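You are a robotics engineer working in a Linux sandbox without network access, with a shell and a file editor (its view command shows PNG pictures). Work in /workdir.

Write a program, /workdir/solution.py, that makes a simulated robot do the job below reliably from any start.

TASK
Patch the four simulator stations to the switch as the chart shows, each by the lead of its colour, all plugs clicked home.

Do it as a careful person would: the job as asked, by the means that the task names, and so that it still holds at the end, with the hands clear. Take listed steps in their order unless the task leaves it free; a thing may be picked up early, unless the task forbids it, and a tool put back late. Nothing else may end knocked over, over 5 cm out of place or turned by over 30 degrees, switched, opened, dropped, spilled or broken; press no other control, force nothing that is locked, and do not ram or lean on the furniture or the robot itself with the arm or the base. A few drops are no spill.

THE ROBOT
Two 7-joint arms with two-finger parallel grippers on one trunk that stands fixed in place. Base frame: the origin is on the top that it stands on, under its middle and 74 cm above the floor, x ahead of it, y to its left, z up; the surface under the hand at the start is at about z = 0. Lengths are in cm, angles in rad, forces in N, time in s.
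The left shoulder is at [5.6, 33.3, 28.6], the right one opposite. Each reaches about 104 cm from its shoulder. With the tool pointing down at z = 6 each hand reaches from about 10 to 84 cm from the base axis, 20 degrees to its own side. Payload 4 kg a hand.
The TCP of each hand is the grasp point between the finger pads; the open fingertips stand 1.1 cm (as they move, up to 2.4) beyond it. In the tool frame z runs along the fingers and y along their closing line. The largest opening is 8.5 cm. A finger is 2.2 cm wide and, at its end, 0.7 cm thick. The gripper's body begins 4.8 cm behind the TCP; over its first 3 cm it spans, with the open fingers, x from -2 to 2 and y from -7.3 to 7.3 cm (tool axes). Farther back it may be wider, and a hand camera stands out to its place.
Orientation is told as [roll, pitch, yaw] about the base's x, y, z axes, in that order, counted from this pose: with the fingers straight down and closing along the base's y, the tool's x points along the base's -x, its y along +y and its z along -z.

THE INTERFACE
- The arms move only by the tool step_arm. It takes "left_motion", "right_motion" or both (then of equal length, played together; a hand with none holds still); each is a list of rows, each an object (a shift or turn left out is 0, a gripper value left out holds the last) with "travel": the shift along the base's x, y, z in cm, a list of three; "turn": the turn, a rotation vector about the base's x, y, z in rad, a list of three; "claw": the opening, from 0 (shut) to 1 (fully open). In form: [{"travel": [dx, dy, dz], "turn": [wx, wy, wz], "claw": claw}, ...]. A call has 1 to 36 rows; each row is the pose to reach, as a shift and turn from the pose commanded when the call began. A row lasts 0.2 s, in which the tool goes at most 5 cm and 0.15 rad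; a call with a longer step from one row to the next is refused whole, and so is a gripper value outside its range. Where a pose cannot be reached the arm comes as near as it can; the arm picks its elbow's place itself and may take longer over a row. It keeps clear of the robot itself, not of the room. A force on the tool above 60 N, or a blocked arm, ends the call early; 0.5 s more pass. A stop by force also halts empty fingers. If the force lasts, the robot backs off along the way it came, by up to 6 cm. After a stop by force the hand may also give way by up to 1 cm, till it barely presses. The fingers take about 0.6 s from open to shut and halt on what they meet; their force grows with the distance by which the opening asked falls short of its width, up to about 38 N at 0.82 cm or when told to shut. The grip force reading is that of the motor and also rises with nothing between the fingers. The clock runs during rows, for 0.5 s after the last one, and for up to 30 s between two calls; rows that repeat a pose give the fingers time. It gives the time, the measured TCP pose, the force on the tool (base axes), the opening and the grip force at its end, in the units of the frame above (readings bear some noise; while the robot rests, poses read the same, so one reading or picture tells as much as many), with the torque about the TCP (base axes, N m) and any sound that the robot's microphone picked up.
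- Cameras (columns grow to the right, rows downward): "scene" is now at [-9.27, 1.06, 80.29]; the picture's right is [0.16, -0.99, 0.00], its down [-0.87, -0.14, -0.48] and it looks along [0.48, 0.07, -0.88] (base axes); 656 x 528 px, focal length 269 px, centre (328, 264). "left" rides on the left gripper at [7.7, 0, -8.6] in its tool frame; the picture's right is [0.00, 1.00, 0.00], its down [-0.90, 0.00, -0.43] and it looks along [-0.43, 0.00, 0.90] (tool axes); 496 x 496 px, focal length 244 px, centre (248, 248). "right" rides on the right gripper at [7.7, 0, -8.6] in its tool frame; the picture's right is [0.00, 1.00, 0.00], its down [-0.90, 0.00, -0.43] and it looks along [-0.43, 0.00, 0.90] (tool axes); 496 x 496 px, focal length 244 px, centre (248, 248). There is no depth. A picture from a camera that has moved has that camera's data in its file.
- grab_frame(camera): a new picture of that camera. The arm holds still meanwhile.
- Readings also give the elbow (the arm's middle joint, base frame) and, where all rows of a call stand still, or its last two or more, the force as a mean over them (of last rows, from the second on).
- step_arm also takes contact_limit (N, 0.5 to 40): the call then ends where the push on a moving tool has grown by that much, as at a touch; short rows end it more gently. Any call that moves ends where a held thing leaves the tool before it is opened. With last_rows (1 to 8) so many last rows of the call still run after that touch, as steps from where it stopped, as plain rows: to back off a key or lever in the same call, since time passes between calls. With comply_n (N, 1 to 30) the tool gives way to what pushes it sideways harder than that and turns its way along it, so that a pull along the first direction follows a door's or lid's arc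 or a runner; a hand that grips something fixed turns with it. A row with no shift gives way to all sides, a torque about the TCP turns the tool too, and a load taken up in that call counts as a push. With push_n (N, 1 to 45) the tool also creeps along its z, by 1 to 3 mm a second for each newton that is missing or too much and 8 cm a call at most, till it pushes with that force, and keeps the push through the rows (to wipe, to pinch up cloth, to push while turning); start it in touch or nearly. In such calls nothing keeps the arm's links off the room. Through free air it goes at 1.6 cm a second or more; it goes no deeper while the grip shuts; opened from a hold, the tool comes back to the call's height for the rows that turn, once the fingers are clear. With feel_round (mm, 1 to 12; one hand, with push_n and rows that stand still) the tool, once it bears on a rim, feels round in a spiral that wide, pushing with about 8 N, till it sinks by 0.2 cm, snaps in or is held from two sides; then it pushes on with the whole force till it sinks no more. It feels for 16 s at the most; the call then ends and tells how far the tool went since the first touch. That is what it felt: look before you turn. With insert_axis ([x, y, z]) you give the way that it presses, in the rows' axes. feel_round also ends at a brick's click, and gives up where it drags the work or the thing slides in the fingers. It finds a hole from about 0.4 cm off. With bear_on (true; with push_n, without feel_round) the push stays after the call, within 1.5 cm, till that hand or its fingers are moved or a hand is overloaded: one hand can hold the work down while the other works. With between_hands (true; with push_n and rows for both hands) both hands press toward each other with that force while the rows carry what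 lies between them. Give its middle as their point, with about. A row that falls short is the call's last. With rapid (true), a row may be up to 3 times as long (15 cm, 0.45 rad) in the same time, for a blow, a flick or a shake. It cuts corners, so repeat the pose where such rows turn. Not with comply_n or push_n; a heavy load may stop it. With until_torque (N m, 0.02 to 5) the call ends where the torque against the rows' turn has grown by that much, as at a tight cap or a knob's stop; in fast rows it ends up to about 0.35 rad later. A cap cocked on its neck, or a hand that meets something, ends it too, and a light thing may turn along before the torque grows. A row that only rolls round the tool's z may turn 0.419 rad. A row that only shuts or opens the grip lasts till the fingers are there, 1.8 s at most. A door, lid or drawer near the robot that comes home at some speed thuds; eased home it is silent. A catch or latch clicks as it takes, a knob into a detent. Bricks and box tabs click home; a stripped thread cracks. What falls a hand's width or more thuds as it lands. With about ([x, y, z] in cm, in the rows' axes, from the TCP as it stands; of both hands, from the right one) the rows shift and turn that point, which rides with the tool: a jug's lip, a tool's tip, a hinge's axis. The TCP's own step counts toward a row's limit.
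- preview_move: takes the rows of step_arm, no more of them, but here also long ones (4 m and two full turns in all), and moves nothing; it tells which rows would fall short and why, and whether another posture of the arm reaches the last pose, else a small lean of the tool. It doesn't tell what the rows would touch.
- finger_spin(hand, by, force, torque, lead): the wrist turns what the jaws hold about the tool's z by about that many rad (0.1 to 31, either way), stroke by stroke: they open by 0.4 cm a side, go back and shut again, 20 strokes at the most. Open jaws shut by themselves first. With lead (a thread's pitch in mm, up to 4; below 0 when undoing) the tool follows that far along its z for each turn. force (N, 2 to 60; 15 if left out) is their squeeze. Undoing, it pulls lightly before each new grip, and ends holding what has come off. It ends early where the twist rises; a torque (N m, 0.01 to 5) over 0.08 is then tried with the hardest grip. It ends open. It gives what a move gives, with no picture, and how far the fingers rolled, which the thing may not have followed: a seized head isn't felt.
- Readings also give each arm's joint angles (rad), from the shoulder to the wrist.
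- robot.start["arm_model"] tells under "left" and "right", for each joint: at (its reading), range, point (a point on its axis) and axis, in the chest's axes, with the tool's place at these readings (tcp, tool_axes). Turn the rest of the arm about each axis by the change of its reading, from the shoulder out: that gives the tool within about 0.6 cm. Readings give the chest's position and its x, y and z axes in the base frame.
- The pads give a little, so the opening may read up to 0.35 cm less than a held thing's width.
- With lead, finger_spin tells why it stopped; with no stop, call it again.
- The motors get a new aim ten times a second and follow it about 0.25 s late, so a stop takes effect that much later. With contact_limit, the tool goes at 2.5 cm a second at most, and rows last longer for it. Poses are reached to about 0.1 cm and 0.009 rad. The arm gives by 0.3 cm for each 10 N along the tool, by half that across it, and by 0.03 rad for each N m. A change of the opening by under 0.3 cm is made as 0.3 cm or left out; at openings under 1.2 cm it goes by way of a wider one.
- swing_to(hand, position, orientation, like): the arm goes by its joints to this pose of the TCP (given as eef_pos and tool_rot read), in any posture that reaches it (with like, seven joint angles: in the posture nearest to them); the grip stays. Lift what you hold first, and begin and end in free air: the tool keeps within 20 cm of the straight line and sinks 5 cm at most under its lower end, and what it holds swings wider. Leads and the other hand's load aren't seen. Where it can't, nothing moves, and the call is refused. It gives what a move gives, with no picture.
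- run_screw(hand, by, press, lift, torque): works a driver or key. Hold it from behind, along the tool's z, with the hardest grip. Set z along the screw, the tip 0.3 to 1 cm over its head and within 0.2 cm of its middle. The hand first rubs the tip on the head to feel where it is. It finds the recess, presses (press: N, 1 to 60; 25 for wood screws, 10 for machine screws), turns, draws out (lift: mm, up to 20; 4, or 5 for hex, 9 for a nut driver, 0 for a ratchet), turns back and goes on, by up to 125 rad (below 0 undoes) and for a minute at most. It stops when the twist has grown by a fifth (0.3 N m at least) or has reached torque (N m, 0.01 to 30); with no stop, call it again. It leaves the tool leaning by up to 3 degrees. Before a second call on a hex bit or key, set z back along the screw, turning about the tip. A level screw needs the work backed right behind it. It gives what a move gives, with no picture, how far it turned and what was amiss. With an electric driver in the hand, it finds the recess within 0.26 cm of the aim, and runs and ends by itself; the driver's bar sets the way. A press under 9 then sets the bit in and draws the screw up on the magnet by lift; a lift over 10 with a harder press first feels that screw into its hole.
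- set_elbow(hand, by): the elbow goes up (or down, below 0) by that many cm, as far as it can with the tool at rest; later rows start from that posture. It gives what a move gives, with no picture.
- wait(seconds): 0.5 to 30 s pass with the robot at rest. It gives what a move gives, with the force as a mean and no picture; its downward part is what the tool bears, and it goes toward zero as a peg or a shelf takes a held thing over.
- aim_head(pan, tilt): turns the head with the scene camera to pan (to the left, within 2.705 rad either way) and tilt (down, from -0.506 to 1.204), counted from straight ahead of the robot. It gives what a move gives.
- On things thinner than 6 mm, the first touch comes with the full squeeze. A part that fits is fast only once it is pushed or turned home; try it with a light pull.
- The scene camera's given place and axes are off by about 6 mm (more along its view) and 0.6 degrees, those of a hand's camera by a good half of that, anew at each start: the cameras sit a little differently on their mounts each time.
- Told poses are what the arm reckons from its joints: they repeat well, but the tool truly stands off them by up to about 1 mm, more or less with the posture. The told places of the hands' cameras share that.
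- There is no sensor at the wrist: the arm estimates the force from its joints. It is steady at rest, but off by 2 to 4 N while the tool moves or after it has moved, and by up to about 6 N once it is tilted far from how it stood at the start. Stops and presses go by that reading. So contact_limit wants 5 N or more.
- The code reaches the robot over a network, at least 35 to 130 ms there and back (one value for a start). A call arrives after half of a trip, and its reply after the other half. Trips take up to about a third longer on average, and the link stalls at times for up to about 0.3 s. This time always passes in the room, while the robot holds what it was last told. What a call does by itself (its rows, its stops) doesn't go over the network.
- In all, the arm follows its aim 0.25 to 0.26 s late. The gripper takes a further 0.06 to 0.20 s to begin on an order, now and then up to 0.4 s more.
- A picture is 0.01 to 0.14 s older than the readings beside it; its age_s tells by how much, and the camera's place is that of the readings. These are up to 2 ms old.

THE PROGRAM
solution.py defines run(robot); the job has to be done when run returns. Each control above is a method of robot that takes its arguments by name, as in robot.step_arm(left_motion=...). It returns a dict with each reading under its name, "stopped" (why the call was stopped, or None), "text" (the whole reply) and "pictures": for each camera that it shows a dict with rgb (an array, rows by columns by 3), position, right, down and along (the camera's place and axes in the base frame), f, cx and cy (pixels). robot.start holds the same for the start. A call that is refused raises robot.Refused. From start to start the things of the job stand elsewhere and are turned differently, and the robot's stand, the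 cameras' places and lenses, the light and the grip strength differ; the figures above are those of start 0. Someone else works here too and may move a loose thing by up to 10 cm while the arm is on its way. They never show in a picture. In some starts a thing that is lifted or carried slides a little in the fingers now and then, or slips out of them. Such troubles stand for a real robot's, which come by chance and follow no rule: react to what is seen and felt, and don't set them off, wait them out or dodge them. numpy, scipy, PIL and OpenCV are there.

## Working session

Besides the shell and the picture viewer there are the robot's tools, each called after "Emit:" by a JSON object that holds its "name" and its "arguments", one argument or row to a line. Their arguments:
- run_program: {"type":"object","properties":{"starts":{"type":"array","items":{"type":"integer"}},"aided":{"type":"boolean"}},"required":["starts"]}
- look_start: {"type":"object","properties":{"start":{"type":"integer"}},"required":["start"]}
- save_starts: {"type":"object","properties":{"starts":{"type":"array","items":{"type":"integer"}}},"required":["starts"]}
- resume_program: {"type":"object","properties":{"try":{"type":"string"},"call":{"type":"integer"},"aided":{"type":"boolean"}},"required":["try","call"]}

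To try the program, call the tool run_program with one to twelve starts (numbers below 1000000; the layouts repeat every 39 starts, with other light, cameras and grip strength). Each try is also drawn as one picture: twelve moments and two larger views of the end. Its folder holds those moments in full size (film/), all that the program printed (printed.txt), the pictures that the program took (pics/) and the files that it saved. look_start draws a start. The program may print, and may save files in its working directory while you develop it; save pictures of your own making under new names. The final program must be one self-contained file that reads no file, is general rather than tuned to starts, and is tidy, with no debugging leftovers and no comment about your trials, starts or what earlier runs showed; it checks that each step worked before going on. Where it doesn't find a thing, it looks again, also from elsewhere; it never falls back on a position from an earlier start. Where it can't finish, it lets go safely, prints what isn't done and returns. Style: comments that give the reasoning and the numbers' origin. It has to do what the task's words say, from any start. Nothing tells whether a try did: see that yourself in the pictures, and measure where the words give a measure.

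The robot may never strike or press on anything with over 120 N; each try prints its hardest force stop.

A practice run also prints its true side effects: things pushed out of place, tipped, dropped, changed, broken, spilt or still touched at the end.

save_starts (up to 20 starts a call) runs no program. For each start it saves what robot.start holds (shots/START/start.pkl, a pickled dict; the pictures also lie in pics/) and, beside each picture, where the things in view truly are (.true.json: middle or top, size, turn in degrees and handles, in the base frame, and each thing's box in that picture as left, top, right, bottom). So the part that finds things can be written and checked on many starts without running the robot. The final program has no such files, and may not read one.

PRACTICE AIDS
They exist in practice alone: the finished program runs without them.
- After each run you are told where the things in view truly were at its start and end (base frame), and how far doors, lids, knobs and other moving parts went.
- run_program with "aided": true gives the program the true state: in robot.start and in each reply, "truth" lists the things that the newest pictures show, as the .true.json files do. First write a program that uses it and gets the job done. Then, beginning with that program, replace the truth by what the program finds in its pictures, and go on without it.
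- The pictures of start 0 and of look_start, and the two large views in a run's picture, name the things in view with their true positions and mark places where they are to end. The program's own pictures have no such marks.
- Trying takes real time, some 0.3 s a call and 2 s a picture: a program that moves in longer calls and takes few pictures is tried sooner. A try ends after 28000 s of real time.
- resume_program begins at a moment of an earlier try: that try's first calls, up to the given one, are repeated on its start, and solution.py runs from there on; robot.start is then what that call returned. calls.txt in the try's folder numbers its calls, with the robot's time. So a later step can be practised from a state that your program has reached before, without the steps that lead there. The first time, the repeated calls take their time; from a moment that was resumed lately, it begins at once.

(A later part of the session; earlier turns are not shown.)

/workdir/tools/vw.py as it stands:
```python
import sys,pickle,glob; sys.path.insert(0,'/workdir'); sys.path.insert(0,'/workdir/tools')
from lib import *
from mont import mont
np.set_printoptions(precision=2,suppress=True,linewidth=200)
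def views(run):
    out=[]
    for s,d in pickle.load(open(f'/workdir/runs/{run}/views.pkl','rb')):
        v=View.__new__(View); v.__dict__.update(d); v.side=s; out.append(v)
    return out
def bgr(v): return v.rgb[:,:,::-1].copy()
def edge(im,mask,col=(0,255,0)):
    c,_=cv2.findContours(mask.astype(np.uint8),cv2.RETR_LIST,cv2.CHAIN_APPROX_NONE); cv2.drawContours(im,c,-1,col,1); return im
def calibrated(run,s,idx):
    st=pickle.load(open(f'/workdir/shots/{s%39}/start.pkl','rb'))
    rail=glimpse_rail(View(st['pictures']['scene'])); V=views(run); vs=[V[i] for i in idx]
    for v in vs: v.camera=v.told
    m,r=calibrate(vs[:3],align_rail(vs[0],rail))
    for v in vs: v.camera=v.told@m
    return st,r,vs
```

```bash
cd /workdir; cat src/e_rail.py src/f_chart.py src/g_plug.py
```

```text
# ---------------------------------------------------------------- seeing the rail and the chart

PORT_HALF = np.array([0.45, 0.63])          # of a port's dark window: across the row, along it


def plane_grid(frame, forward, leftward, per_cm, height=0.0):
    """Points of a frame's x-y plane as seen from the robot: far rows first, left columns first."""
    xs = np.arange(forward[1], forward[0] - 1e-6, -1 / per_cm)
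    ys = np.arange(leftward[1], leftward[0] - 1e-6, -1 / per_cm)
    return placed(frame, np.stack(np.broadcast_arrays(xs[:, None], ys, height), -1))


def grey(rgb):
    return rgb.astype(np.float32).mean(-1)


def port_points(rail):
    return placed(rail, [(0, y, BOX_TOP) for y in PORT_OFFSETS])


def glimpse_rail(view):
    """The rail to about 2 cm, from afar: a navy block with a row of white boxes on its right."""
    grid = plane_grid(np.eye(4), (15, 70), (-70, 80), 2, BOX_TOP)
    colours = view.sample(grid) / np.median(view.rgb.reshape(-1, 3), 0).clip(1)
    navy = np.clip((colours[..., 2] - colours[..., :2].max(-1)) / (colours.sum(-1) + 0.3), 0, 0.1) * 10
    block = ndimage.uniform_filter(navy, (18, 32))
    beside = np.roll(ndimage.uniform_filter(colours.min(-1), (12, 40)), -44, 1)
    score = block * np.clip(beside, 0, 1)
    best = np.unravel_index(score.argmax(), score.shape)
    if score[best] < 0.25:
        return None
    # The block's front face shows too, so its middle lies about on the row of ports.
    return pose([grid[best][0], grid[best][1] - PORT_OFFSETS[2], 0], np.eye(3))


def _window_edge(half_rows, half_columns, per_cm):
    """A picture of the distance in cm from a port window's edge, below 0 inside."""
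    rows, columns = np.mgrid[-half_rows:half_rows + 1, -half_columns:half_columns + 1] / per_cm
    return np.maximum(np.abs(rows) - PORT_HALF[0], np.abs(columns) - PORT_HALF[1]).astype(np.float32)


def _edges(view, grid, per_cm):
    """Edge strength; glare can make a window lighter than its box, but its edges stay."""
    image = np.log(view.sample(grid, grey(view.rgb)) + 25)
    edges = ndimage.gaussian_gradient_magnitude(image, 0.06 * per_cm)
    return (edges * ndimage.minimum_filter(view.sample(grid, view.unhidden), 7)).astype(np.float32)


def align_rail(view, rail):
    """The rail to a few mm, by the row of dark windows in the white stations; None if that isn't seen."""
    per_cm, reach, rim = 8, 5, 1.5
    pattern = np.tanh(_window_edge(round(rim * per_cm), round(rim * per_cm), per_cm) / 0.25)
    best_score, best = 0.62, None
    for yaw in np.arange(-0.2, 0.21, 0.02):
        turned, scores = rail @ pose([0, 0, 0], turn(yaw * Z)), 0
        for y in PORT_OFFSETS[SWITCH_PORTS:]:
            grid = plane_grid(turned, (-rim - reach, rim + reach), (y - rim - reach, y + rim + reach), per_cm, BOX_TOP)
            scores += cv2.matchTemplate(view.sample(grid, grey(view.rgb)), pattern, cv2.TM_CCOEFF_NORMED) / STATIONS
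        _, score, _, (column, row) = cv2.minMaxLoc(scores)
        if score > best_score:
            best_score, best = score, turned @ pose([reach - row / per_cm, reach - column / per_cm, 0], np.eye(3))
    return best


def spot_ports(view, rail, reach):
    """{port: its middle in the picture} for the open ports seen within reach of where they should be."""
    per_cm, found = 25, {}
    pattern = np.exp(-(_window_edge(20, 24, per_cm) / 0.11) ** 2)
    for port, y in enumerate(PORT_OFFSETS):
        grid = plane_grid(rail, (-0.8 - reach, 0.8 + reach), (y - 0.96 - reach, y + 0.96 + reach), per_cm, BOX_TOP)
        scores = cv2.matchTemplate(_edges(view, grid, per_cm), pattern, cv2.TM_CCOEFF_NORMED)
        _, score, _, (column, row) = cv2.minMaxLoc(scores)
        if score > 0.48:
            top = np.where(scores > score - 0.03, scores - score + 0.03, 0)
            row, column = ndimage.center_of_mass(top)
            found[port] = view.project(placed(rail, [reach - row / per_cm, y + reach - column / per_cm, BOX_TOP]))
    return found


def calibrate(views, rail):
    """The camera's mount and the rail's pose that explain the ports in all views; None if none does.

    The hand turns between the views, which tells a shifted camera from a shifted rail.
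    """
    expected = np.array([0.4, 0.4, 0.4, 0.007, 0.007, 0.007])       # the mounts' stated scatter

    def unpack(x):
        return nudged(np.eye(4), x[:6]), rail @ pose([x[6], x[7], 0], turn(x[8] * Z))

    def misfit(x):
        mount, moved = unpack(x)
        points = port_points(moved)
        pixels = [view.project(points[port], view.told @ mount) - pixel for view, port, pixel in sightings]
        return np.r_[np.ravel(pixels) / 0.5, x[:6] / expected]

    for reach in (1.0, 0.32):
        sightings = [(view, port, pixel) for view in views for port, pixel in spot_ports(view, rail, reach).items()]
        if len(sightings) < 4 * len(views):
            return None
        fit = least_squares(misfit, np.zeros(9), loss="soft_l1", x_scale=np.r_[expected, 0.4, 0.4, 0.01])
        mount, rail = unpack(fit.x)
        for view in views:
            view.camera = view.told @ mount
    return (mount, rail) if np.median(np.abs(fit.fun[:-6])) < 2 else None

# ---------------------------------------------------------------- reading the chart

# Hues in degrees (middle, half width).  The gaps leave out the orange cloth and the navy switch.
HUES = {"red": (359, 14), "yellow": (48, 12), "green": (138, 30), "purple": (272, 24)}


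def colour_strengths(rgb):
    """{colour: picture of how far each pixel lies from grey toward it}, with the colour cast taken out."""
    image = rgb.astype(np.float32)
    samples = image[::4, ::4].reshape(-1, 3)
    # Bench, wall, paper and stations are all neutral, and they fill most of the lighter half.
    light = np.median(samples[samples.min(1) >= np.percentile(samples.min(1), 55)], 0).clip(1)
    hue, saturation, value = np.moveaxis(cv2.cvtColor(image / light, cv2.COLOR_RGB2HSV), -1, 0)
    # Chroma mixes evenly at an edge; in the shade, as between the fingers, it is made up for the lost light.
    chroma = saturation * value * 0.45 / np.clip(value, 0.2, 0.45)
    return {name: chroma * (np.abs((hue - middle + 180) % 360 - 180) < half) * (saturation > 0.16)
            for name, (middle, half) in HUES.items()}


def chart_face(rail, foot, yaw):
    """The chart's frame: x up its slope from the bench, y along it, z out of its face."""
    return rail @ pose([foot, -8.0, 0], turn(yaw * Z) @ turn((np.arctan(CHART_SLOPE) - np.pi / 2) * Y))


def locate_chart(views, rail):
    """The plane on which the views' prints fall together; None if they do on none."""
    greys = [cv2.GaussianBlur(grey(view.rgb), (0, 0), 1.2) for view in views]

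    def agreement(foot, yaw):
        grid = plane_grid(chart_face(rail, foot, yaw), (6, 22), (-13, 13), 3)
        seen = [(view.sample(grid, image), view.sample(grid, view.unhidden) > 0) for view, image in zip(views, greys)]
        pairs = [(a[both], b[both]) for (a, in_a), (b, in_b) in combinations(seen, 2) for both in [in_a & in_b]
                 if both.sum() > 400]
        return np.average([np.corrcoef(a, b)[0, 1] for a, b in pairs], weights=[len(a) for a, _ in pairs]) if pairs else 0

    foot, yaw = 10.0, 0.0
    for feet, yaws in ((np.arange(-5, 5.1, 0.5), (-0.08, 0, 0.08)), (np.arange(-0.6, 0.7, 0.15), np.arange(-0.08, 0.09, 0.016))):
        score, foot, yaw = max((agreement(foot + a, yaw + b), foot + a, yaw + b) for a in feet for b in yaws)
    return chart_face(rail, foot, yaw) if score > 0.7 else None


def lettering(view, grid):
    """The light print on the dark plate in the grid's middle, cut out at a fixed size; None if it is partly hidden."""
    patch = view.sample(grid, grey(view.rgb))
    seen = view.sample(grid, view.unhidden) > 0
    if seen.mean() < 0.7:
        return None
    dark = patch < np.percentile(patch[seen], (10, 97)).mean()
    labels, _ = ndimage.label(dark & seen)
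    rows, columns = labels.shape
    middle = labels[rows // 3:-rows // 3, columns // 4:-columns // 4]
    if not middle.any():
        return None
    plate = np.zeros(labels.shape, np.uint8)
    cv2.fillConvexPoly(plate, cv2.convexHull(cv2.findNonZero(np.uint8(labels == np.bincount(middle[middle > 0]).argmax()))), 1)
    _, marks, boxes, _ = cv2.connectedComponentsWithStats(np.uint8(~dark & ndimage.binary_erosion(plate, iterations=2)))
    # Slivers of the plate's light surround are lower or thinner than letters.
    letters = np.isin(marks, np.flatnonzero((boxes[:, 3] > rows / 8) & (boxes[:, 4] > 1.5 * boxes[:, 3]))[1:])
    if not letters.any() or (ndimage.binary_dilation(letters, iterations=4) & ~seen).any():
        return None
    left, top, width, height = cv2.boundingRect(np.uint8(letters))
    cut = cv2.resize(patch[top:top + height, left:left + width], (64, 16), interpolation=cv2.INTER_AREA)
    cut = cv2.GaussianBlur(cut, (0, 0), 1.0).ravel()
    return unit(cut - cut.mean())


def port_labels(views, rail):
    """For each port the cut-outs of its digit or its station's name, printed on the box behind it."""
    labels = []
    for port, y in enumerate(PORT_OFFSETS):
        behind, half = ((1.0, 3.35), 1.3) if port < SWITCH_PORTS else ((1.6, 4.2), 2.4)
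        grid = plane_grid(rail, behind, (y - half, y + half), 20, BOX_TOP)
        labels.append([cut for view in views for cut in [lettering(view, grid)] if cut is not None])
    return labels


def chart_rows(views, chart):
    """{colour: (cut-outs of the digit left of its stripe, cut-outs of the name right of it)}."""
    grid, rows = plane_grid(chart, (0, 28), (-32, 32), 6), {}
    for view in views:
        for colour, strength in view.colours.items():
            _, _, boxes, _ = cv2.connectedComponentsWithStats(np.uint8(view.sample(grid, strength) > 0.15))
            for left, top, width, height, area in boxes[1:]:
                # A whole stripe is about 17 cm long and level.
                if 14 * 6 < width < 20 * 6 and area > 0.6 * width * height:
                    up, start, end = 28 - (top + height / 2) / 6, 32 - left / 6, 32 - (left + width) / 6
                    for cuts, span in zip(rows.setdefault(colour, ([], [])), ((start, start + 6.5), (end - 15.5, end))):
                        cut = lettering(view, plane_grid(chart, (up - 2.0, up + 3.0), span, 10))
                        cuts += [] if cut is None else [cut]
    return rows


def read_chart(rows, labels):
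    """{colour: (switch port, station port)} by matching print with print; None if any match is in doubt."""
    if len(rows) != STATIONS or not all(labels) or not all(all(row) for row in rows.values()):
        return None
    ports = []
    for side, among in enumerate((range(SWITCH_PORTS), range(SWITCH_PORTS, len(PORT_OFFSETS)))):
        likeness = np.array([[np.max(np.array(row[side]) @ np.array(labels[port]).T) for port in among]
                             for row in rows.values()])
        best, second = np.sort(likeness, 1)[:, :-3:-1].T
        chosen = likeness.argmax(1)
        if len(set(chosen)) < STATIONS or (best < 0.6).any() or (best - second < 0.08).any():
            return None
        ports.append([among[i] for i in chosen])
    return dict(zip(rows, zip(*ports)))

# ---------------------------------------------------------------- seeing the plugs

def _ring(x, radius):
    return [(x, radius * np.cos(a), radius * np.sin(a)) for a in np.arange(8) * np.pi / 4]


_CORNERS = np.array(list(product((-1, 1), repeat=3)))
# Convex parts of a plug, as points in its frame; the boot's edges are rounded by 2 mm.
BOOT = np.vstack([_CORNERS * (BOOT_HALF - 0.17 * (1 - keep)) for keep in np.eye(3)])
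RELIEF = np.array(_ring(-BOOT_HALF[0], 0.52) + _ring(-BOOT_HALF[0] - RELIEF_LENGTH, 0.27))
STUB = np.array(_ring(-BOOT_HALF[0], CORD_RADIUS) + _ring(-BOOT_HALF[0] - 2.0, CORD_RADIUS))
NOSE = _CORNERS * [NOSE_LENGTH / 2, 0.65, 0.4] + (BOOT_HALF[0] + NOSE_LENGTH / 2) * X
COLOURED = 0.12                 # a lead's strength is 0.3 to 0.9, the bench's under 0.05
FREE = np.array([2.0, 2.0, 2.0, 1.0, 1.0, 1.0])         # how far a fit may stray from its guess

Sighting = namedtuple("Sighting", "pose misfit")


def _inside(view, points, pixels):
    """How far each pixel lies inside the outline of a convex part, in pixels."""
    outline = view.project(points)
    outline = outline[cv2.convexHull(outline.astype(np.float32), returnPoints=False)[:, 0]]
    edges = np.roll(outline, -1, 0) - outline
    normals = unit(np.c_[-edges[:, 1], edges[:, 0]] + 1e-9)
    return (pixels @ normals.T - (outline * normals).sum(1)).min(1)


def _covered(view, plug, pixels):
    """How far each pixel would have the plug's colour; seen from the front, the nose hides some of it."""
    depth = np.max([_inside(view, placed(plug, part), pixels) for part in (BOOT, RELIEF, STUB)], 0)
    if (view.camera[:3, 3] - plug[:3, 3]) @ plug[:3, 0] > BOOT_HALF[0]:
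        depth = np.minimum(depth, -_inside(view, placed(plug, NOSE), pixels))
    return 0.5 + 0.5 * np.tanh(depth / max(1.0, view.scale_at(plug[:3, 3]) / 12))


def _evidence(view, colour, plug):
    """Pixels round the plug, how far each has its colour, and their weights; None if it is mostly hidden."""
    scale = view.scale_at(plug[:3, 3])
    stride = int(scale / 12) + 1
    outline = view.project(placed(plug, np.vstack([BOOT, RELIEF])))
    low, high = np.int_(outline.min(0) - 0.9 * scale), np.int_(outline.max(0) + 0.9 * scale)
    size = np.array(view.rgb.shape[1::-1])
    if (low < -0.9 * scale).any() or (high > size + 0.9 * scale).any():
        return None
    low, high = np.maximum(low, 0), np.minimum(high, size)
    pixels = np.mgrid[low[0]:high[0]:stride, low[1]:high[1]:stride].reshape(2, -1).T
    at = pixels[:, 1], pixels[:, 0]
    strength = view.colours[colour][at]
    own = strength > COLOURED
    others = np.any([image[at] > COLOURED for name, image in view.colours.items() if name != colour], 0)
    known = (view.unhidden[at] > 0) & ~others
    if known[_covered(view, plug, pixels) > 0.5].mean() < 0.5:
        return None
    full = 0.85 * np.percentile(strength[own], 60) if own.any() else 1.0
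    return pixels, np.minimum(strength / full, 1), (known | own) * stride / 12


def fit_plug(views, colour, guess, leeway=FREE, rounds=2):
    """The pose whose outline best fills the colour in the views; None if no view shows the place.

    The misfit is the worst view's share of the outline that is wrongly filled or spills over.
    """
    plug = guess

    def misfit(change):
        moved = nudged(guess, change)
        errors = [weights * (_covered(view, moved, pixels) - filled) for view, pixels, filled, weights in seen]
        return np.r_[np.concatenate(errors), 0.15 * change / leeway]

    change = np.zeros(6)
    for _ in range(rounds):
        seen = [(view, *found) for view in views for found in [_evidence(view, colour, plug)] if found]
        if not seen:
            return None
        change = least_squares(misfit, change + 1e-3, x_scale=0.2, max_nfev=14, ftol=1e-3).x
        plug = nudged(guess, change)
    shares = []
    for view, pixels, filled, weights in seen:
        covered = _covered(view, plug, pixels)
        near = _inside(view, placed(plug, BOOT), pixels) > -0.35 * view.scale_at(plug[:3, 3])
        shares.append((weights * near * np.abs(covered - filled)).sum() / ((weights * near * covered).sum() + 1e-6))
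    return Sighting(plug, max(shares))


def _thick_places(views, colour, is_open):
    """Points where all views that can see them show the colour as thick as a boot, the likeliest first."""
    radii = [ndimage.distance_transform_edt(view.colours[colour] > COLOURED).astype(np.float32) for view in views]
    places = []
    for view, radius in zip(views, radii):
        smooth = ndimage.gaussian_filter(radius, 1.5)
        rows, columns = np.nonzero((smooth == ndimage.maximum_filter(smooth, 9)) & (radius > 2.9))
        for pixel in zip(columns, rows):
            points = view.at_height(np.array(pixel), np.arange(0.3, min(view.camera[2, 3] - 8, 24), 0.15)[:, None])
            votes, voters = 0, 0
            for other, other_radius in zip(views, radii):
                depth = (points - other.camera[:3, 3]) @ other.camera[:3, 2]
                cm = other.sample(points[None], other_radius)[0] * depth / other.focal
                sees = (other.sample(points[None], other.unhidden)[0] > 0) & is_open(points, other.camera[:3, 3])
                votes = votes + sees * np.where((cm > 0.42) & (cm < 1.15), np.minimum(cm, 0.75), -1.0)
                voters = voters + sees
            votes = np.where(voters > 1, votes, 0)
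            if len(points) and votes.max() > 1.0:
                places.append((votes.max(), points[votes > votes.max() - 0.03].mean(0)))
    kept = []
    for _, place in sorted(places, key=lambda item: -item[0]):
        if all(np.linalg.norm(place - other) > 1.2 for other in kept):
            kept.append(place)
    return kept


def _likely_noses(views, colour, place):
    """The nose's two likeliest directions: colour goes on behind the boot, and ends before it."""
    k = np.arange(300) + 0.5
    rise = 1 - k / 150
    noses = np.c_[np.sqrt(1 - rise ** 2)[:, None] * np.c_[np.cos(2.39996 * k), np.sin(2.39996 * k)], rise]
    along, signs = np.array([(-2.6, 1), (-2.1, 1), (-1.6, 1), (0.9, 1), (1.9, -1), (2.4, -1)]).T
    points = place + noses[:, None] * along[:, None]
    scores = sum(np.minimum(view.sample(points, cv2.GaussianBlur(view.colours[colour], (0, 0), 1)), 0.3) @ signs
                 for view in views)
    best = noses[scores.argmax()]
    return best, noses[np.where(noses @ best < 0.7, scores, -np.inf).argmax()]


def find_plugs(views, colour, is_open):
    """The plugs of a colour that two or more views agree on, the surest first.

    is_open(points, eye) tells where a plug could be and be seen from the eye.
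    """
    found = []
    for place in _thick_places(views, colour, is_open)[:6]:
        clear = [view for view in views if is_open(place[None], view.camera[:3, 3])[0]]
        guesses = [plug_pose(place, nose, unit(Z + 1e-3 * X - nose[2] * nose)) for nose in _likely_noses(clear, colour, place)]
        guesses = [pose(place, Rotation.from_matrix(guess[:3, :3]).as_matrix()) for guess in guesses]
        fits = [fit for guess in guesses for fit in [fit_plug(clear, colour, guess, rounds=1)] if fit]
        if fits:
            best = min(fits, key=lambda fit: fit.misfit).pose
            fits = [fit_plug(clear, colour, best @ pose([0, 0, 0], turn(roll * X))) for roll in (0, np.pi / 4)]
            found += sorted(filter(None, fits), key=lambda fit: fit.misfit)[:1]
    kept = []
    for fit in sorted(found, key=lambda fit: fit.misfit):
        if fit.misfit < 0.3 and all(np.linalg.norm(fit.pose[:3, 3] - other.pose[:3, 3]) > 1.1 for other in kept):
            kept.append(fit)
    return kept
```

```bash
cd /workdir; cat src/h_bench.py src/i_job.py
```

```text
# ---------------------------------------------------------------- the job

class Bench:
    """What is known of the bench, and the moves through free air."""

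    def __init__(self, robot):
        self.robot = robot
        self.arms = [Arm(robot, "right"), Arm(robot, "left")]
        self.rail = None
        self.chart = None
        self.filled = {}            # port: colour of the lead that has clicked into it

    def other(self, arm):
        return self.arms[arm is self.arms[0]]

    def room(self, arm, other_joints=None):
        other = self.other(arm)
        chart = chart_face(self.rail, 6.5, 0.0) if self.chart is None else self.chart       # cautious until measured
        return Room(self.rail if arm.rail is None else arm.rail, chart, self.filled, arm.linkage,
                    other.linkage, other.joints if other_joints is None else other_joints)

    def travel(self, arm, posture, goal=None):
        way = self.room(arm).swings(arm.joints, posture)
        if way is None:
            raise Setback(f"no free way for the {arm.side} arm")
        arm.swing(way, goal)

    def park(self, arm):
        """Out of the other arm's way, with the wrist left as it is if that is shorter."""
        if not arm.parked:
            flipped = PARKED * [1, 1, 1, 1, 1, -1, 1] - [0, 0, 0, 0, np.pi, 0, 0]
            options = np.array([PARKED, flipped, flipped + [0, 0, 0, 0, 5.6, 0, 0]])
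            options[:, 6] = np.clip(arm.joints[6], -2.6, 2.6)
            self.travel(arm, options[np.argmin(swing_length(arm.joints, options))])
            arm.parked = True

    def best_reach(self, arm, goals, costs):
        """Of the poses, the one best reached high above everything: (cost, posture, pose), or None."""
        room = self.room(arm, PARKED)
        seeds = np.array([arm.joints, [0.3, 0.6, -0.3, 1.6, 0.2, 1.3, 2.0], [0.3, 0.6, -0.3, 1.6, 0.2, 1.3, -1.0]])
        goals, costs = np.repeat(goals, len(seeds), 0), np.repeat(costs, len(seeds))
        q, found = arm.linkage.solve(goals, np.resize(seeds, (len(goals), 7)))
        slack = room.slack(q, aloft=True)
        costs = np.where(found & (slack > 0), costs + swing_length(arm.joints, q) - 0.3 * np.minimum(slack, 3), np.inf)
        best = np.argmin(costs)
        return (costs[best], q[best], goals[best]) if np.isfinite(costs[best]) else None

    def aim(self, arm, target, distance, headings, tilt=(0.0, 0.0)):
        """The best viewpoint on a target; the hand may lean by 20 degrees more to get there."""
        leans = [(0, 0), (0.35, 0), (-0.35, 0), (0, 0.35), (0, -0.35)]
        goals = [viewing_pose(target, distance, heading, np.add(tilt, lean)) for heading in headings for lean in leans]
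        return self.best_reach(arm, np.array(goals), np.tile([0, 1, 1, 1, 1], len(headings)))

    def view_from(self, arm, viewpoint):
        self.park(self.other(arm))
        self.travel(arm, *viewpoint[1:])
        return arm.picture()

    def find_rail(self):
        """The rail's rough place, from the head; if it isn't seen, from other angles."""
        self.rail = glimpse_rail(View(self.robot.start["pictures"]["scene"]))
        for pan in (0.2, 0.7, -0.4):
            if self.rail is None:
                self.robot.aim_head(pan=pan, tilt=1.0)
                self.rail = glimpse_rail(View(self.robot.grab_frame(camera="scene")["pictures"]["scene"]))
        if self.rail is None:
            raise Setback("the switch was not found")

    def survey(self, arm):
        """Measure the rail with this arm's camera, and that camera's mount with it; gives the views."""
        stations, middle, switch = placed(self.rail, [(0, y, BOX_TOP) for y in (-13, -5, 5)])
        for distance in (0, 3, 7):
            sights = [(middle, 25, (0, 0.2, -0.2)), (stations, 21, (0.75, 0.6)), (switch, 21, (-0.75, -0.6))]
            views = []
            for target, far, headings in sights:
                viewpoint = (self.aim(arm, target, far + distance, headings)
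                             or self.aim(arm, middle, far + distance + 4, headings))
                if viewpoint:
                    views.append(self.view_from(arm, viewpoint))
            rail = align_rail(views[0], self.rail) if len(views) > 1 else None
            found = rail is not None and calibrate(views, rail)
            if found:
                arm.mount, arm.rail = found
                self.rail = arm.rail
                return views
        raise Setback(f"the {arm.side} camera could not measure the ports")

    def study_chart(self, arm, views):
        """Where the chart stands, and {colour: its two ports}; more views are added until it is legible."""
        for y, height, far in ((-12, 15, 27), (-2, 15, 27), (-20, 13, 25), (6, 13, 25), (-8, 16, 34), (-8, 10, 24)):
            viewpoint = self.aim(arm, placed(self.rail, [9 + CHART_SLOPE * height, y, height]), far, (0, 0.2, -0.2), (0, -0.4))
            if viewpoint:
                views = views + [self.view_from(arm, viewpoint)]
                chart = locate_chart(views, arm.rail) if len(views) > 4 else None
                patches = chart is not None and read_chart(chart_rows(views, chart), port_labels(views, arm.rail))
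                if patches:
                    self.chart = chart
                    return patches
        raise Setback("the chart could not be read")

    def is_open(self, points, eye):
        """Could a plug be at these points, and be seen there past the boxes?"""
        lines = points[:, None] + unit(eye - points)[:, None] * np.arange(0.5, 14, 0.7)[:, None]
        off_chart = (points - self.chart[:3, 3]) @ self.chart[:3, 2] > 0.35
        return off_chart & (gap_to_boxes(self.rail, lines).min(1) > 0)

    def look_at(self, arm, target, distance=30):
        """Two views of a place, some 15 cm apart."""
        views = []
        for tilt in sorted([(0.24, 0.08), (-0.24, -0.12)], key=lambda tilt: tilt[0] * (arm.tool[1, 3] - target[1])):
            for far in (distance, distance + 7):
                viewpoint = self.aim(arm, target, far, (0, 0.4, -0.4, 0.8, -0.8), tilt)
                if viewpoint:
                    views.append(self.view_from(arm, viewpoint))
                    break
        return views

    def back_away(self, arm, shifts):
        """Take the first of the straight ways that is free."""
        room = self.room(arm)
        for shift in shifts:
            goal = shifted(arm.tool, shift)
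            if room.trace(arm.joints[None], [goal])[1][0] > 0:
                arm.move([goal])
                return


GRIP_OPENING = 3.0              # 8 mm of play on each side of the boot, and still between two plugs
# Leeways for fit_plug: the bench fixes a lying plug's height, roll and pitch; the fingers fix nearly all.
ON_BENCH = np.array([2.0, 2.0, 0.05, 0.02, 0.01, 1.0])
IN_HAND = np.array([0.3, 0.05, 0.03, 0.02, 0.01, 0.03])


class Patcher(Bench):
    """The job: one plug after the other from the bench into its port."""

    def __init__(self, robot):
        super().__init__(robot)
        self.patches = {}           # colour: its two ports
        self.last_seen = {}         # colour: where its loose plugs were
        self.held = None            # the held plug's frame in the tool's

    def open_ports(self, colour):
        return [port for port in self.patches[colour] if port not in self.filled]

    def is_seated(self, plug):
        middles = port_points(self.rail) + BOOT_HALF[0] * Z
        return np.linalg.norm(middles - plug[:3, 3], axis=1).min() < 0.9 and plug[2, 0] < -0.85

    def look_for(self, colour):
        """The lead's loose plugs and the views that show them; first where they were, then all round."""
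        targets = [placed(self.rail, place) for place in
                   ((-10, -4, 0), (-8, -20, 0), (-8, 14, 0), (3, -14, 3), (3, 6, 3), (-20, -4, 0))]
        if colour in self.last_seen:
            targets.insert(0, self.last_seen[colour])
        for target in targets:
            views = self.look_at(self.arm, target)
            plugs = [fit.pose for fit in find_plugs(views, colour, self.is_open) if not self.is_seated(fit.pose)]
            if plugs:
                plugs = [self.settled(colour, plug, views) for plug in plugs[:len(self.open_ports(colour))]]
                self.last_seen[colour] = np.mean([plug[:3, 3] for plug in plugs], 0)
                return plugs, views
        raise Setback(f"no loose {colour} plug was found")

    def settled(self, colour, plug, views):
        """A plug that is nearly flat on the bench is flat on it, on its wide or on its narrow face."""
        roll = np.arctan2(plug[2, 1], plug[2, 2])
        if plug[2, 3] > 1.0 or abs(plug[2, 0]) > 0.2 or abs(np.sin(2 * roll)) > 0.7:
            return plug
        nose = unit(plug[:3, 0] * [1, 1, 0])
        lying = [plug_pose([*plug[:2, 3], BOOT_HALF[2]], nose, Z), plug_pose([*plug[:2, 3], BOOT_HALF[1]], nose, np.cross(nose, Z))]
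        fits = [fit_plug(views, colour, guess, leeway) for guess, leeway in zip(lying, (ON_BENCH, ON_BENCH[[0, 2, 1, 3, 5, 4]]))]
        return min(filter(None, fits), key=lambda fit: fit.misfit, default=Sighting(plug, 0)).pose

    def free_spots(self, colour, plug, views):
        """Places and directions to lay a plug down in, the best first.

        A bent cord flings a released plug round, so it should trail straight behind it.
        """
        places = [placed(self.rail, [x, y, BOOT_HALF[2]]) for x in np.arange(-8, -30, -3.5)
                  for y in np.arange(RAIL_RIGHT - 2, RAIL_LEFT + 1, 3.5)]
        places = np.array([place for place in places if place[0] > 12])
        angles = np.arange(16) * np.pi / 8
        spots = plug_pose(places[:, None], np.c_[np.cos(angles), np.sin(angles), 0 * angles], Z).reshape(-1, 4, 4)
        outline = np.array([(x, y, -0.4) for x in np.arange(-3, 3.1, 0.75) for y in np.arange(-1.5, 1.6, 0.75)])
        points = outline @ np.swapaxes(spots[:, :3, :3], 1, 2) + spots[:, None, :3, 3]
        # A cord on the bench shows at the same place in all views; one in the air doesn't.
        bare, seen = False, False
        for view in views:
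            others = np.max([image for name, image in view.colours.items() if name != colour], 0) > COLOURED
            sees = view.sample(points, view.unhidden) > 0
            bare |= sees & (view.sample(points, cv2.dilate(np.uint8(others), np.ones((7, 7)))) == 0)
            seen |= sees
        pull = (spots[:, :3, 3] - (plug[:3, 3] - 10 * plug[:3, 0]))[:, :2]
        bend = np.arccos(np.clip((unit(pull) * spots[:, :2, 0]).sum(1), -1, 1))
        shift = np.linalg.norm(spots[:, :2, 3] - plug[:2, 3], axis=1)
        costs = (6.0 * (seen & ~bare).any(1) + 2.0 * (~seen).mean(1) + 5 * bend + 0.15 * shift
                 + 0.5 * np.maximum(10 - np.linalg.norm(pull, axis=1), 0))
        usable = (gap_to_boxes(self.rail, points).min(1) > 2.5) & (shift > 2.5)     # off the rail's base plate
        for port in set(self.patches[colour]) & set(self.filled):
            anchor = port_points(self.rail)[port]
            usable &= np.linalg.norm(spots[:, :3, 3] - 4 * spots[:, :3, 0] - anchor, axis=1) < TETHER - 7
        return spots[usable][np.argsort(costs[usable])]

    def planner(self, arm):
        return RoutePlanner(self.room(arm, PARKED), arm.joints)

    def seats(self, arm, port, wide_grip):
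        return seat_poses(self.rail if arm.rail is None else arm.rail, port, wide_grip)

    def routes_to_ports(self, arm, colour, plug):
        return self.planner(arm).to_ports(plug, lambda frame: {
            port: self.seats(arm, port, is_wide_grip(frame, plug)) for port in self.open_ports(colour)})

    def ranked_routes(self, colour, plugs):
        """(arm, plug, port, route), the best first.

        Changing arms takes time.  The first plug lies tidily, so it should take the switch's close port.
        """
        found = [(route.cost + 2.5 * (arm is not self.arm) + 2.0 * (port >= SWITCH_PORTS), arm, plug, port, route)
                 for arm in self.arms for plug in plugs for route, port in self.routes_to_ports(arm, colour, plug)]
        return [item[1:] for item in sorted(found, key=lambda item: item[0])]

    def route_to_spot(self, colour, plugs, views):
        """(arm, plug, None, route) that lays a plug where it can be taken to its port from."""
        for arm, plug in product((self.arm, self.other(self.arm)), plugs):
            planner = self.planner(arm)
            lifts = list(islice(planner.lifts(plug, CARRYING_LEANS), 3))
            for spot in self.free_spots(colour, plug, views)[:60 if lifts else 0]:
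                route = planner.to_spot(lifts, spot)
                if route:
                    lying = route.goal @ np.linalg.inv(route.frame) @ plug
                    onward = (found for taker in self.arms for found in self.routes_to_ports(taker, colour, lying))
                    if len(list(islice(onward, 2))) == 2:
                        return [(arm, plug, None, route)]
        raise Setback(f"neither arm can take the {colour} plug")

    def look_again(self, colour, plug, views):
        """A new picture joins the views; the plug must still be where they have it."""
        views.append(self.arm.picture())
        fit = fit_plug(views, colour, plug)
        if fit is None or fit.misfit > 0.3 or np.linalg.norm(fit.pose[:3, 3] - plug[:3, 3]) > 1.5:
            raise Setback(f"the {colour} plug is not where it was")
        return self.settled(colour, fit.pose, views)

    def close_on(self, colour, frame):
        arm = self.arm
        arm.set_opening(0.0)
        self.held, arm.trail = np.linalg.inv(arm.tool) @ frame, [arm.tool]
        if not 2 * BOOT_HALF[2] - 0.12 < arm.opening < 2 * BOOT_HALF[1] + 0.12:
            raise Setback(f"the fingers closed to {arm.opening:.2f} cm, not on the {colour} boot alone")
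        # The fingers have centred the plug and turned it parallel to them.
        nose = unit(self.held[:3, 0] * [1, 0, 1])
        self.held = plug_pose(self.held[:3, 3] * [1, 0, 1], nose, np.cross(nose, Y * np.sign(self.held[1, 1])))

    def check_hold(self, colour):
        """See the plug in the fingers, and follow it if it has slid a little."""
        arm = self.arm
        fit = arm.opening > 1.0 and fit_plug([arm.picture()], colour, arm.tool @ self.held, IN_HAND)
        if not fit or fit.misfit > 0.3:
            raise Setback(f"the {colour} plug has slipped")
        self.held = np.linalg.inv(arm.tool) @ fit.pose

    def come_over(self, route):
        """Swing over the plug; tells whether the robot agrees that the whole route is in reach."""
        grasp, goal = grasp_pose(route.frame, route.lean), grasp_pose(route.goal, route.lean)
        above = raised(grasp, route.frame)
        self.travel(self.arm, route.posture, above)
        ending = [raised(goal, route.goal), goal] if route.run_in is None else list(docking_way(goal, route.run_in))
        return self.arm.can_follow([grasp, above] + carry(above, ending[0], route.swivel) + ending[1:])

    def pick_up(self, colour, plug, route, views):
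        """Gives the grip's frame and whether the plug is held across its wide side."""
        arm = self.arm
        plug = self.look_again(colour, plug, views)
        arm.move([shifted(grasp_pose(followed(route.frame, plug), route.lean), 2.2 * Z)])
        plug = self.look_again(colour, plug, views)
        frame = followed(route.frame, plug)
        grasp = grasp_pose(frame, route.lean)
        if not arm.move([shifted(grasp, 1.5 * Z), grasp], contact_limit=10):
            raise Setback(f"the fingers met something over the {colour} plug")
        self.close_on(colour, frame)
        arm.move([raised(arm.tool, frame)])
        self.check_hold(colour)
        return frame, arm.opening > BOOT_HALF[1] + BOOT_HALF[2] - 0.015

    def lay_down(self, colour, route):
        arm = self.arm
        goal = off_bench(route.goal @ np.linalg.inv(self.held))
        arm.move(carry(arm.tool, raised(goal, route.goal), route.swivel) + [shifted(goal, 1.2 * Z)])
        arm.move([goal], contact_limit=8)
        self.held, self.last_seen[colour] = None, route.goal[:3, 3]
        self.let_go()

    def push_home(self, colour, port, route):
        arm = self.arm
        front = docking_way(route.goal @ np.linalg.inv(self.held), route.run_in)[0]
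        arm.move(carry(arm.tool, front, route.swivel))
        self.check_hold(colour)
        _, over, seated, _ = docking_way(route.goal @ np.linalg.inv(self.held), route.run_in)
        arm.move([over], pace=0.5)
        reply = arm.play([{"travel": [0, 0, 0]}] * 5, push_n=20, feel_round=4, insert_axis=[0, 0, -1])
        if "snap" not in reply["text"].split("heard")[-1] or arm.tool[2, 3] > seated[2, 3] + 0.5:
            arm.move([shifted(arm.tool, 1.8 * Z)], pace=0.3)
            raise Setback(f"the {colour} plug did not click home")
        self.filled[port], self.held = colour, None
        arm.set_opening(arm.opening + 1.0)
        arm.move([shifted(arm.tool, -4.5 * arm.tool[:3, 2])], pace=0.5)
        arm.set_opening(GRIP_OPENING)
        self.back_away(arm, [-5 * X + 8 * Z, -8 * X + 6 * Z, 8 * Z, -6 * X, 4 * Z])

    def advance(self, colour):
        """One step nearer: a plug goes into a port, or to a better place, or the other arm takes over."""
        plugs, views = self.look_for(colour)
        choices = self.ranked_routes(colour, plugs) or self.route_to_spot(colour, plugs, views)
        for arm, plug, port, route in choices[:5]:
            if arm is not self.arm:
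                self.arm = arm
                if arm.rail is None:
                    self.survey(arm)
                return
            if self.come_over(route):
                frame, wide_grip = self.pick_up(colour, plug, route, views)
                if port is None:
                    return self.lay_down(colour, route)
                for port in sorted(self.open_ports(colour), key=lambda other: other != port):
                    onward = self.planner(arm).onward(arm.tool, frame, route.lean, self.seats(arm, port, wide_grip))
                    if onward:
                        return self.push_home(colour, port, onward)
                raise Setback(f"as it is held, the {colour} plug can't reach a port")
        raise Setback(f"the robot can't follow any route for the {colour} plug")

    def let_go(self):
        """Take a held plug back the way it came, open, and rise."""
        arm = self.arm
        if self.held is not None and arm.opening > 1.0:
            start, *rest = arm.trail
            try:
                arm.move([tool for tool in rest[::-1] if tool[2, 3] > start[2, 3] + 1.2] + [shifted(start, 1.2 * Z)])
                arm.move([start], contact_limit=8)
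            except Setback as setback:
                print(setback)
        self.held = None
        arm.set_opening(GRIP_OPENING)
        if arm.tool[2, 3] < 12:
            self.back_away(arm, [8 * Z, -7 * arm.tool[:3, 2], 4 * Z, 2 * Z])

    def patch_all(self):
        self.find_rail()
        # The right arm reaches most; with the rail far to the left, the left arm begins.
        self.arm = self.arms[int(self.rail[1, 3] > 32)]
        for arm in self.arms:
            arm.set_opening(GRIP_OPENING)
        self.patches = self.study_chart(self.arm, self.survey(self.arm))
        for colour in sorted(self.patches, key=lambda name: np.ptp(PORT_OFFSETS[list(self.patches[name])])):
            for _ in range(8):
                if self.open_ports(colour):
                    try:
                        self.advance(colour)
                    except Setback as setback:
                        print(setback)
                        self.let_go()
        self.park(self.arm)


def run(robot):
    Patcher(robot).patch_all()
```

```bash
cd /workdir; cat tools/dev_log.py tools/build.sh tools/lg.sh tools/t15.py tools/test_plan.py; ls runs
```

```text
# ---- development logging
import pickle, time, traceback, functools
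_run = run
def run(robot):
    np.set_printoptions(precision=2, suppress=True, linewidth=220)
    LOG, TXT, JL, ST = [], [], [], dict(clock=0, truth=None, n=0)
    def say(*a): TXT.append('%6.1f #%d v%d ' % (ST['clock'], ST['n'], len(LOG)) + ' '.join(str(x) for x in a))
    class Spy:
        Refused = robot.Refused; start = robot.start
        def __getattr__(self, name):
            def call(**k):
                ST['n'] += 1
                r = getattr(robot, name)(**k)
                ST['clock'] = r.get('clock', ST['clock'])
                if r.get('truth') and r.get('pictures'): ST['truth'] = r['truth']
                heard = [l for l in r['text'].split('\n') if 'heard' in l or 'first touch' in l]
                if r.get('stopped') or heard: say('   ', name, {a: b for a, b in k.items() if 'motion' not in a and a not in ('position','orientation','like')}, r.get('stopped'), heard, [np.array(r[s + '_force']) for s in ('left', 'right') if s + '_motion' in k])
                ST['text'] = r['text']; JL.append((ST['n'], name, {s: r.get(s + '_joint angles') for s in ('left', 'right')}))
                if name == 'preview_move' and 'short' in r['text']: say('PREVIEW', r['text'][:260])
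                return r
            return call
    def truths(colour):
        return [(np.array(t['centre']), round(t['yaw']), t['tilt'], t['foot_top_z'][1]) for t in ST['truth'] or [] if t['name'] == colour + ' network plug']
    def ps(P): return '%s nose%s roll%.0f' % (P[:3, 3], P[:3, 0], np.degrees(np.arctan2(P[2, 1], P[2, 2])))
    def hs(H): 
        G = np.linalg.inv(H); return 'tip%s lean%.1f' % (G[:3, 3] + FINGER_REACH * G[:3, 2], np.degrees(np.arctan2(-G[2, 2], G[0, 2])))
    def wrap(owner, name, show):
        f = getattr(owner, name) if not isinstance(owner, dict) else owner[name]
        def g(*a, **k):
            t = time.process_time()
            try: r = f(*a, **k)
            except Setback as e:
                if not hasattr(e, 'told'): say('SETBACK in', name, ':', e, [l for l in ST['text'].split('\n') if 'short' in l] if 'short' in str(e) else '', mis()); e.told = 1
                raise
            m = show(r, *a) if show else None
            if m: say(name, m, '(%.1fs)' % (time.process_time() - t))
            return r
        if isinstance(owner, dict): owner[name] = g
        else: setattr(owner, name, g)
    wrap(Arm, 'picture', lambda v, arm: LOG.append((arm.side, v, [t for t in ST['truth'] or [] if 'plug' in t['name']])))
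    G = globals()
    wrap(G, 'fit_plug', lambda r, *a: ST.update(fit=r))
    def mis(): return 'mis %.2f' % ST['fit'].misfit if ST.get('fit') else 'nofit'
    def rs(F):
        if not F: return 'none'
        arm, plug, port, r = F[0]
        return '%d: %s port %s lean %.0f roll %.2f cost %.1f %s swivel %.1f' % (len(F), arm.side, port, np.degrees(r.lean), r.frame[2, 1], r.cost, ps(r.goal) if port is None else r.goal[:2, 2].round(), r.swivel)
    wrap(Patcher, 'survey', lambda r, s, arm: '%s %s' % (arm.side, arm.rail[:2, 3]))
    wrap(Patcher, 'study_chart', lambda r, *a: str(r))
    wrap(Patcher, 'look_for', lambda r, s, c, *a: '%s %s T%s' % (c, [ps(p) for p in r[0]], truths(c)))
    wrap(Patcher, 'ranked_routes', lambda r, *a: rs(r)); wrap(Patcher, 'route_to_spot', lambda r, *a: rs(r))
    wrap(Patcher, 'look_again', lambda r, s, c, *a: setattr(LOG[-1][1], 'note', ('near', c, r)) or ps(r) + ' ' + mis())
    wrap(Patcher, 'close_on', lambda r, s, c, *a: 'w %.2f %s' % (s.arm.opening, hs(s.held)))
    wrap(Patcher, 'check_hold', lambda r, s, c, *a: setattr(LOG[-1][1], 'note', ('held', c, s.arm.tool @ s.held)) or '%s %s at %s T%s' % (hs(s.held), mis(), placed(s.arm.tool @ s.held, [.65, 0, 0]), sorted(truths(c), key=lambda t: np.linalg.norm(t[0] - s.arm.tool[:3, 3]))[:1]))
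    wrap(Patcher, 'push_home', lambda r, s, c, p, R: 'DONE %s %d seat%s' % (c, p, R.goal[:2, 2].round()))
    for name in EXTRA_WRAPS if 'EXTRA_WRAPS' in G else []: wrap(Patcher, name, lambda r, *a: 'ok')
    for name in ('advance', 'let_go', 'pick_up', 'lay_down', 'come_over'): wrap(Patcher, name, None)
    try: _run(Spy())
    except Exception: say('CRASH', traceback.format_exc()); print(TXT[-1][-600:])
    finally:
        say('END')
        pickle.dump(JL, open('joints.pkl', 'wb'))
        open('log.txt', 'w').write('\n'.join(TXT) + '\n')
        pickle.dump([(s, dict(rgb=v.rgb, told=v.told, camera=v.camera, focal=v.focal, centre=v.centre, tool=v.tool, opening=v.opening, truth=t, note=getattr(v, 'note', None))) for s, v, t in LOG], open('views.pkl', 'wb'))
#!/bin/bash
# build.sh [extra dev file appended]
cd /workdir; cat src/[a-z]_*.py > lib.py; cp lib.py solution.py
if [ -n "$1" ]; then cat "$1" >> solution.py; fi
python -m py_compile solution.py
#!/bin/bash
# lg.sh RUN [regex] [width]
grep -E '^ *[0-9]+\.[0-9] #' /workdir/runs/$1/log.txt | grep -E "${2:-.}" | sed -e 's/array//g; s/; the commanded pose is now the measured one//; s/stopped in row//; s/ the right tool went since the first touch//; s/it sank and bears again, or is held from two sides/sank/; s/{.push_n[^}]*}/FEEL/; s/  */ /g; s/ (0\.[0-9]s)$//' | cut -c1-${3:-260}
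from vw import *
import time
from test_plan import setup, room, WANT
for s in eval(sys.argv[1]):
    st,rail,L,plugs=setup(s)
    order=['red','yellow','green','purple']
    for i,c in enumerate(order):
      P=max([P for k,P in plugs if k==c],key=lambda P:P[0,3])
      filled=[p for k in order[:i] for p in WANT[k]]
      out=[]; t=time.time()
      for k in L:
        pl=RoutePlanner(room(rail,L,k,filled),np.array(st[k+'_joint angles']))
        for lean in PLUGGING_LEANS:
            r=pl.to_port(P,lean,{p:0 for p in WANT[c]},2.0)
            if r: out.append('%s%.0f>%d:%.1f%s'%(k[0],np.degrees(lean),r.port,r.cost,'' if abs(r.frame[2,1])<.01 else '(%.2f)'%r.frame[2,1]))
      print(s,c,(P[:2,3]-rail[:2,3]).round(1),' '.join(out),'%.1fs'%(time.time()-t),flush=True)
import sys,pickle,json,time; sys.path.insert(0,'/workdir')
import lib
from lib import *
rough=pickle.load(open('/workdir/rough.pkl','rb')); rough[31]=(42,52.8)
WANT={'yellow':(0,6),'purple':(1,8),'red':(2,5),'green':(4,7)}
def setup(s):
    st=pickle.load(open(f'/workdir/shots/{s}/start.pkl','rb'))
    T=json.load(open(f'/workdir/shots/{s}/pics/000_scene.true.json'))['things']
    row=min([31.7,36.7,41.7],key=lambda v:abs(v-rough[s][0])); yc=rough[s][1]
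    rail=pose([row,yc-6.8,0],np.eye(3))
    L={k:Linkage(st['arm_model'][k],np.array(st['chest position'])) for k in('left','right')}
    plugs=[]
    for t in T:
        if 'plug' in t['name']:
            a=np.radians(t['yaw']+90); n=np.array([np.cos(a),np.sin(a),0])
            c=np.array(t['centre'])-.65*n; c[2]=.65
            plugs.append((t['name'].split()[0],plug_pose(c,n,Z)))
    return st,rail,L,plugs
def room(rail,L,k,filled=()):
    return Room(rail,chart_face(rail,8.5,0),filled,L[k],L['left' if k=='right' else 'right'],PARKED)
if __name__=='__main__':
  for s in eval(sys.argv[1]):
    st,rail,L,plugs=setup(s); print('start',s,rail[:2,3].round(1))
    for col,P in plugs[::2]:
        line=f'  {col:7s}{np.round(P[:2,3])} {np.degrees(np.arctan2(P[1,0],P[0,0])):.0f}'
        for k in L:
            pl=RoutePlanner(room(rail,L,k),np.array(st[k+'_joint angles']),None,None)
            ok=[];d={p:[] for p in WANT[col]}
            for frame,lean,ch in pl.lifts(P,np.radians([24,30,38,46,54,62,70])):
                ok.append(round(np.degrees(lean)))
                for p in d:
                    if pl.dock(ch,lean,seat_poses(rail,p,True)): d[p].append(ok[-1])
            line+=f' | {k[0]} pick>={min(ok,default=None)} {d}'
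        print(line,flush=True)
003_start0
004_start0
005_start0
006_start0
007_start0
008_start0
009_start1
009_start13
009_start18
009_start31
010_start1
010_start13
010_start18
010_start31
011_start1
011_start13
012_start13
013_start0
013_start1
013_start13
013_start18
014_start13
015_start13
```

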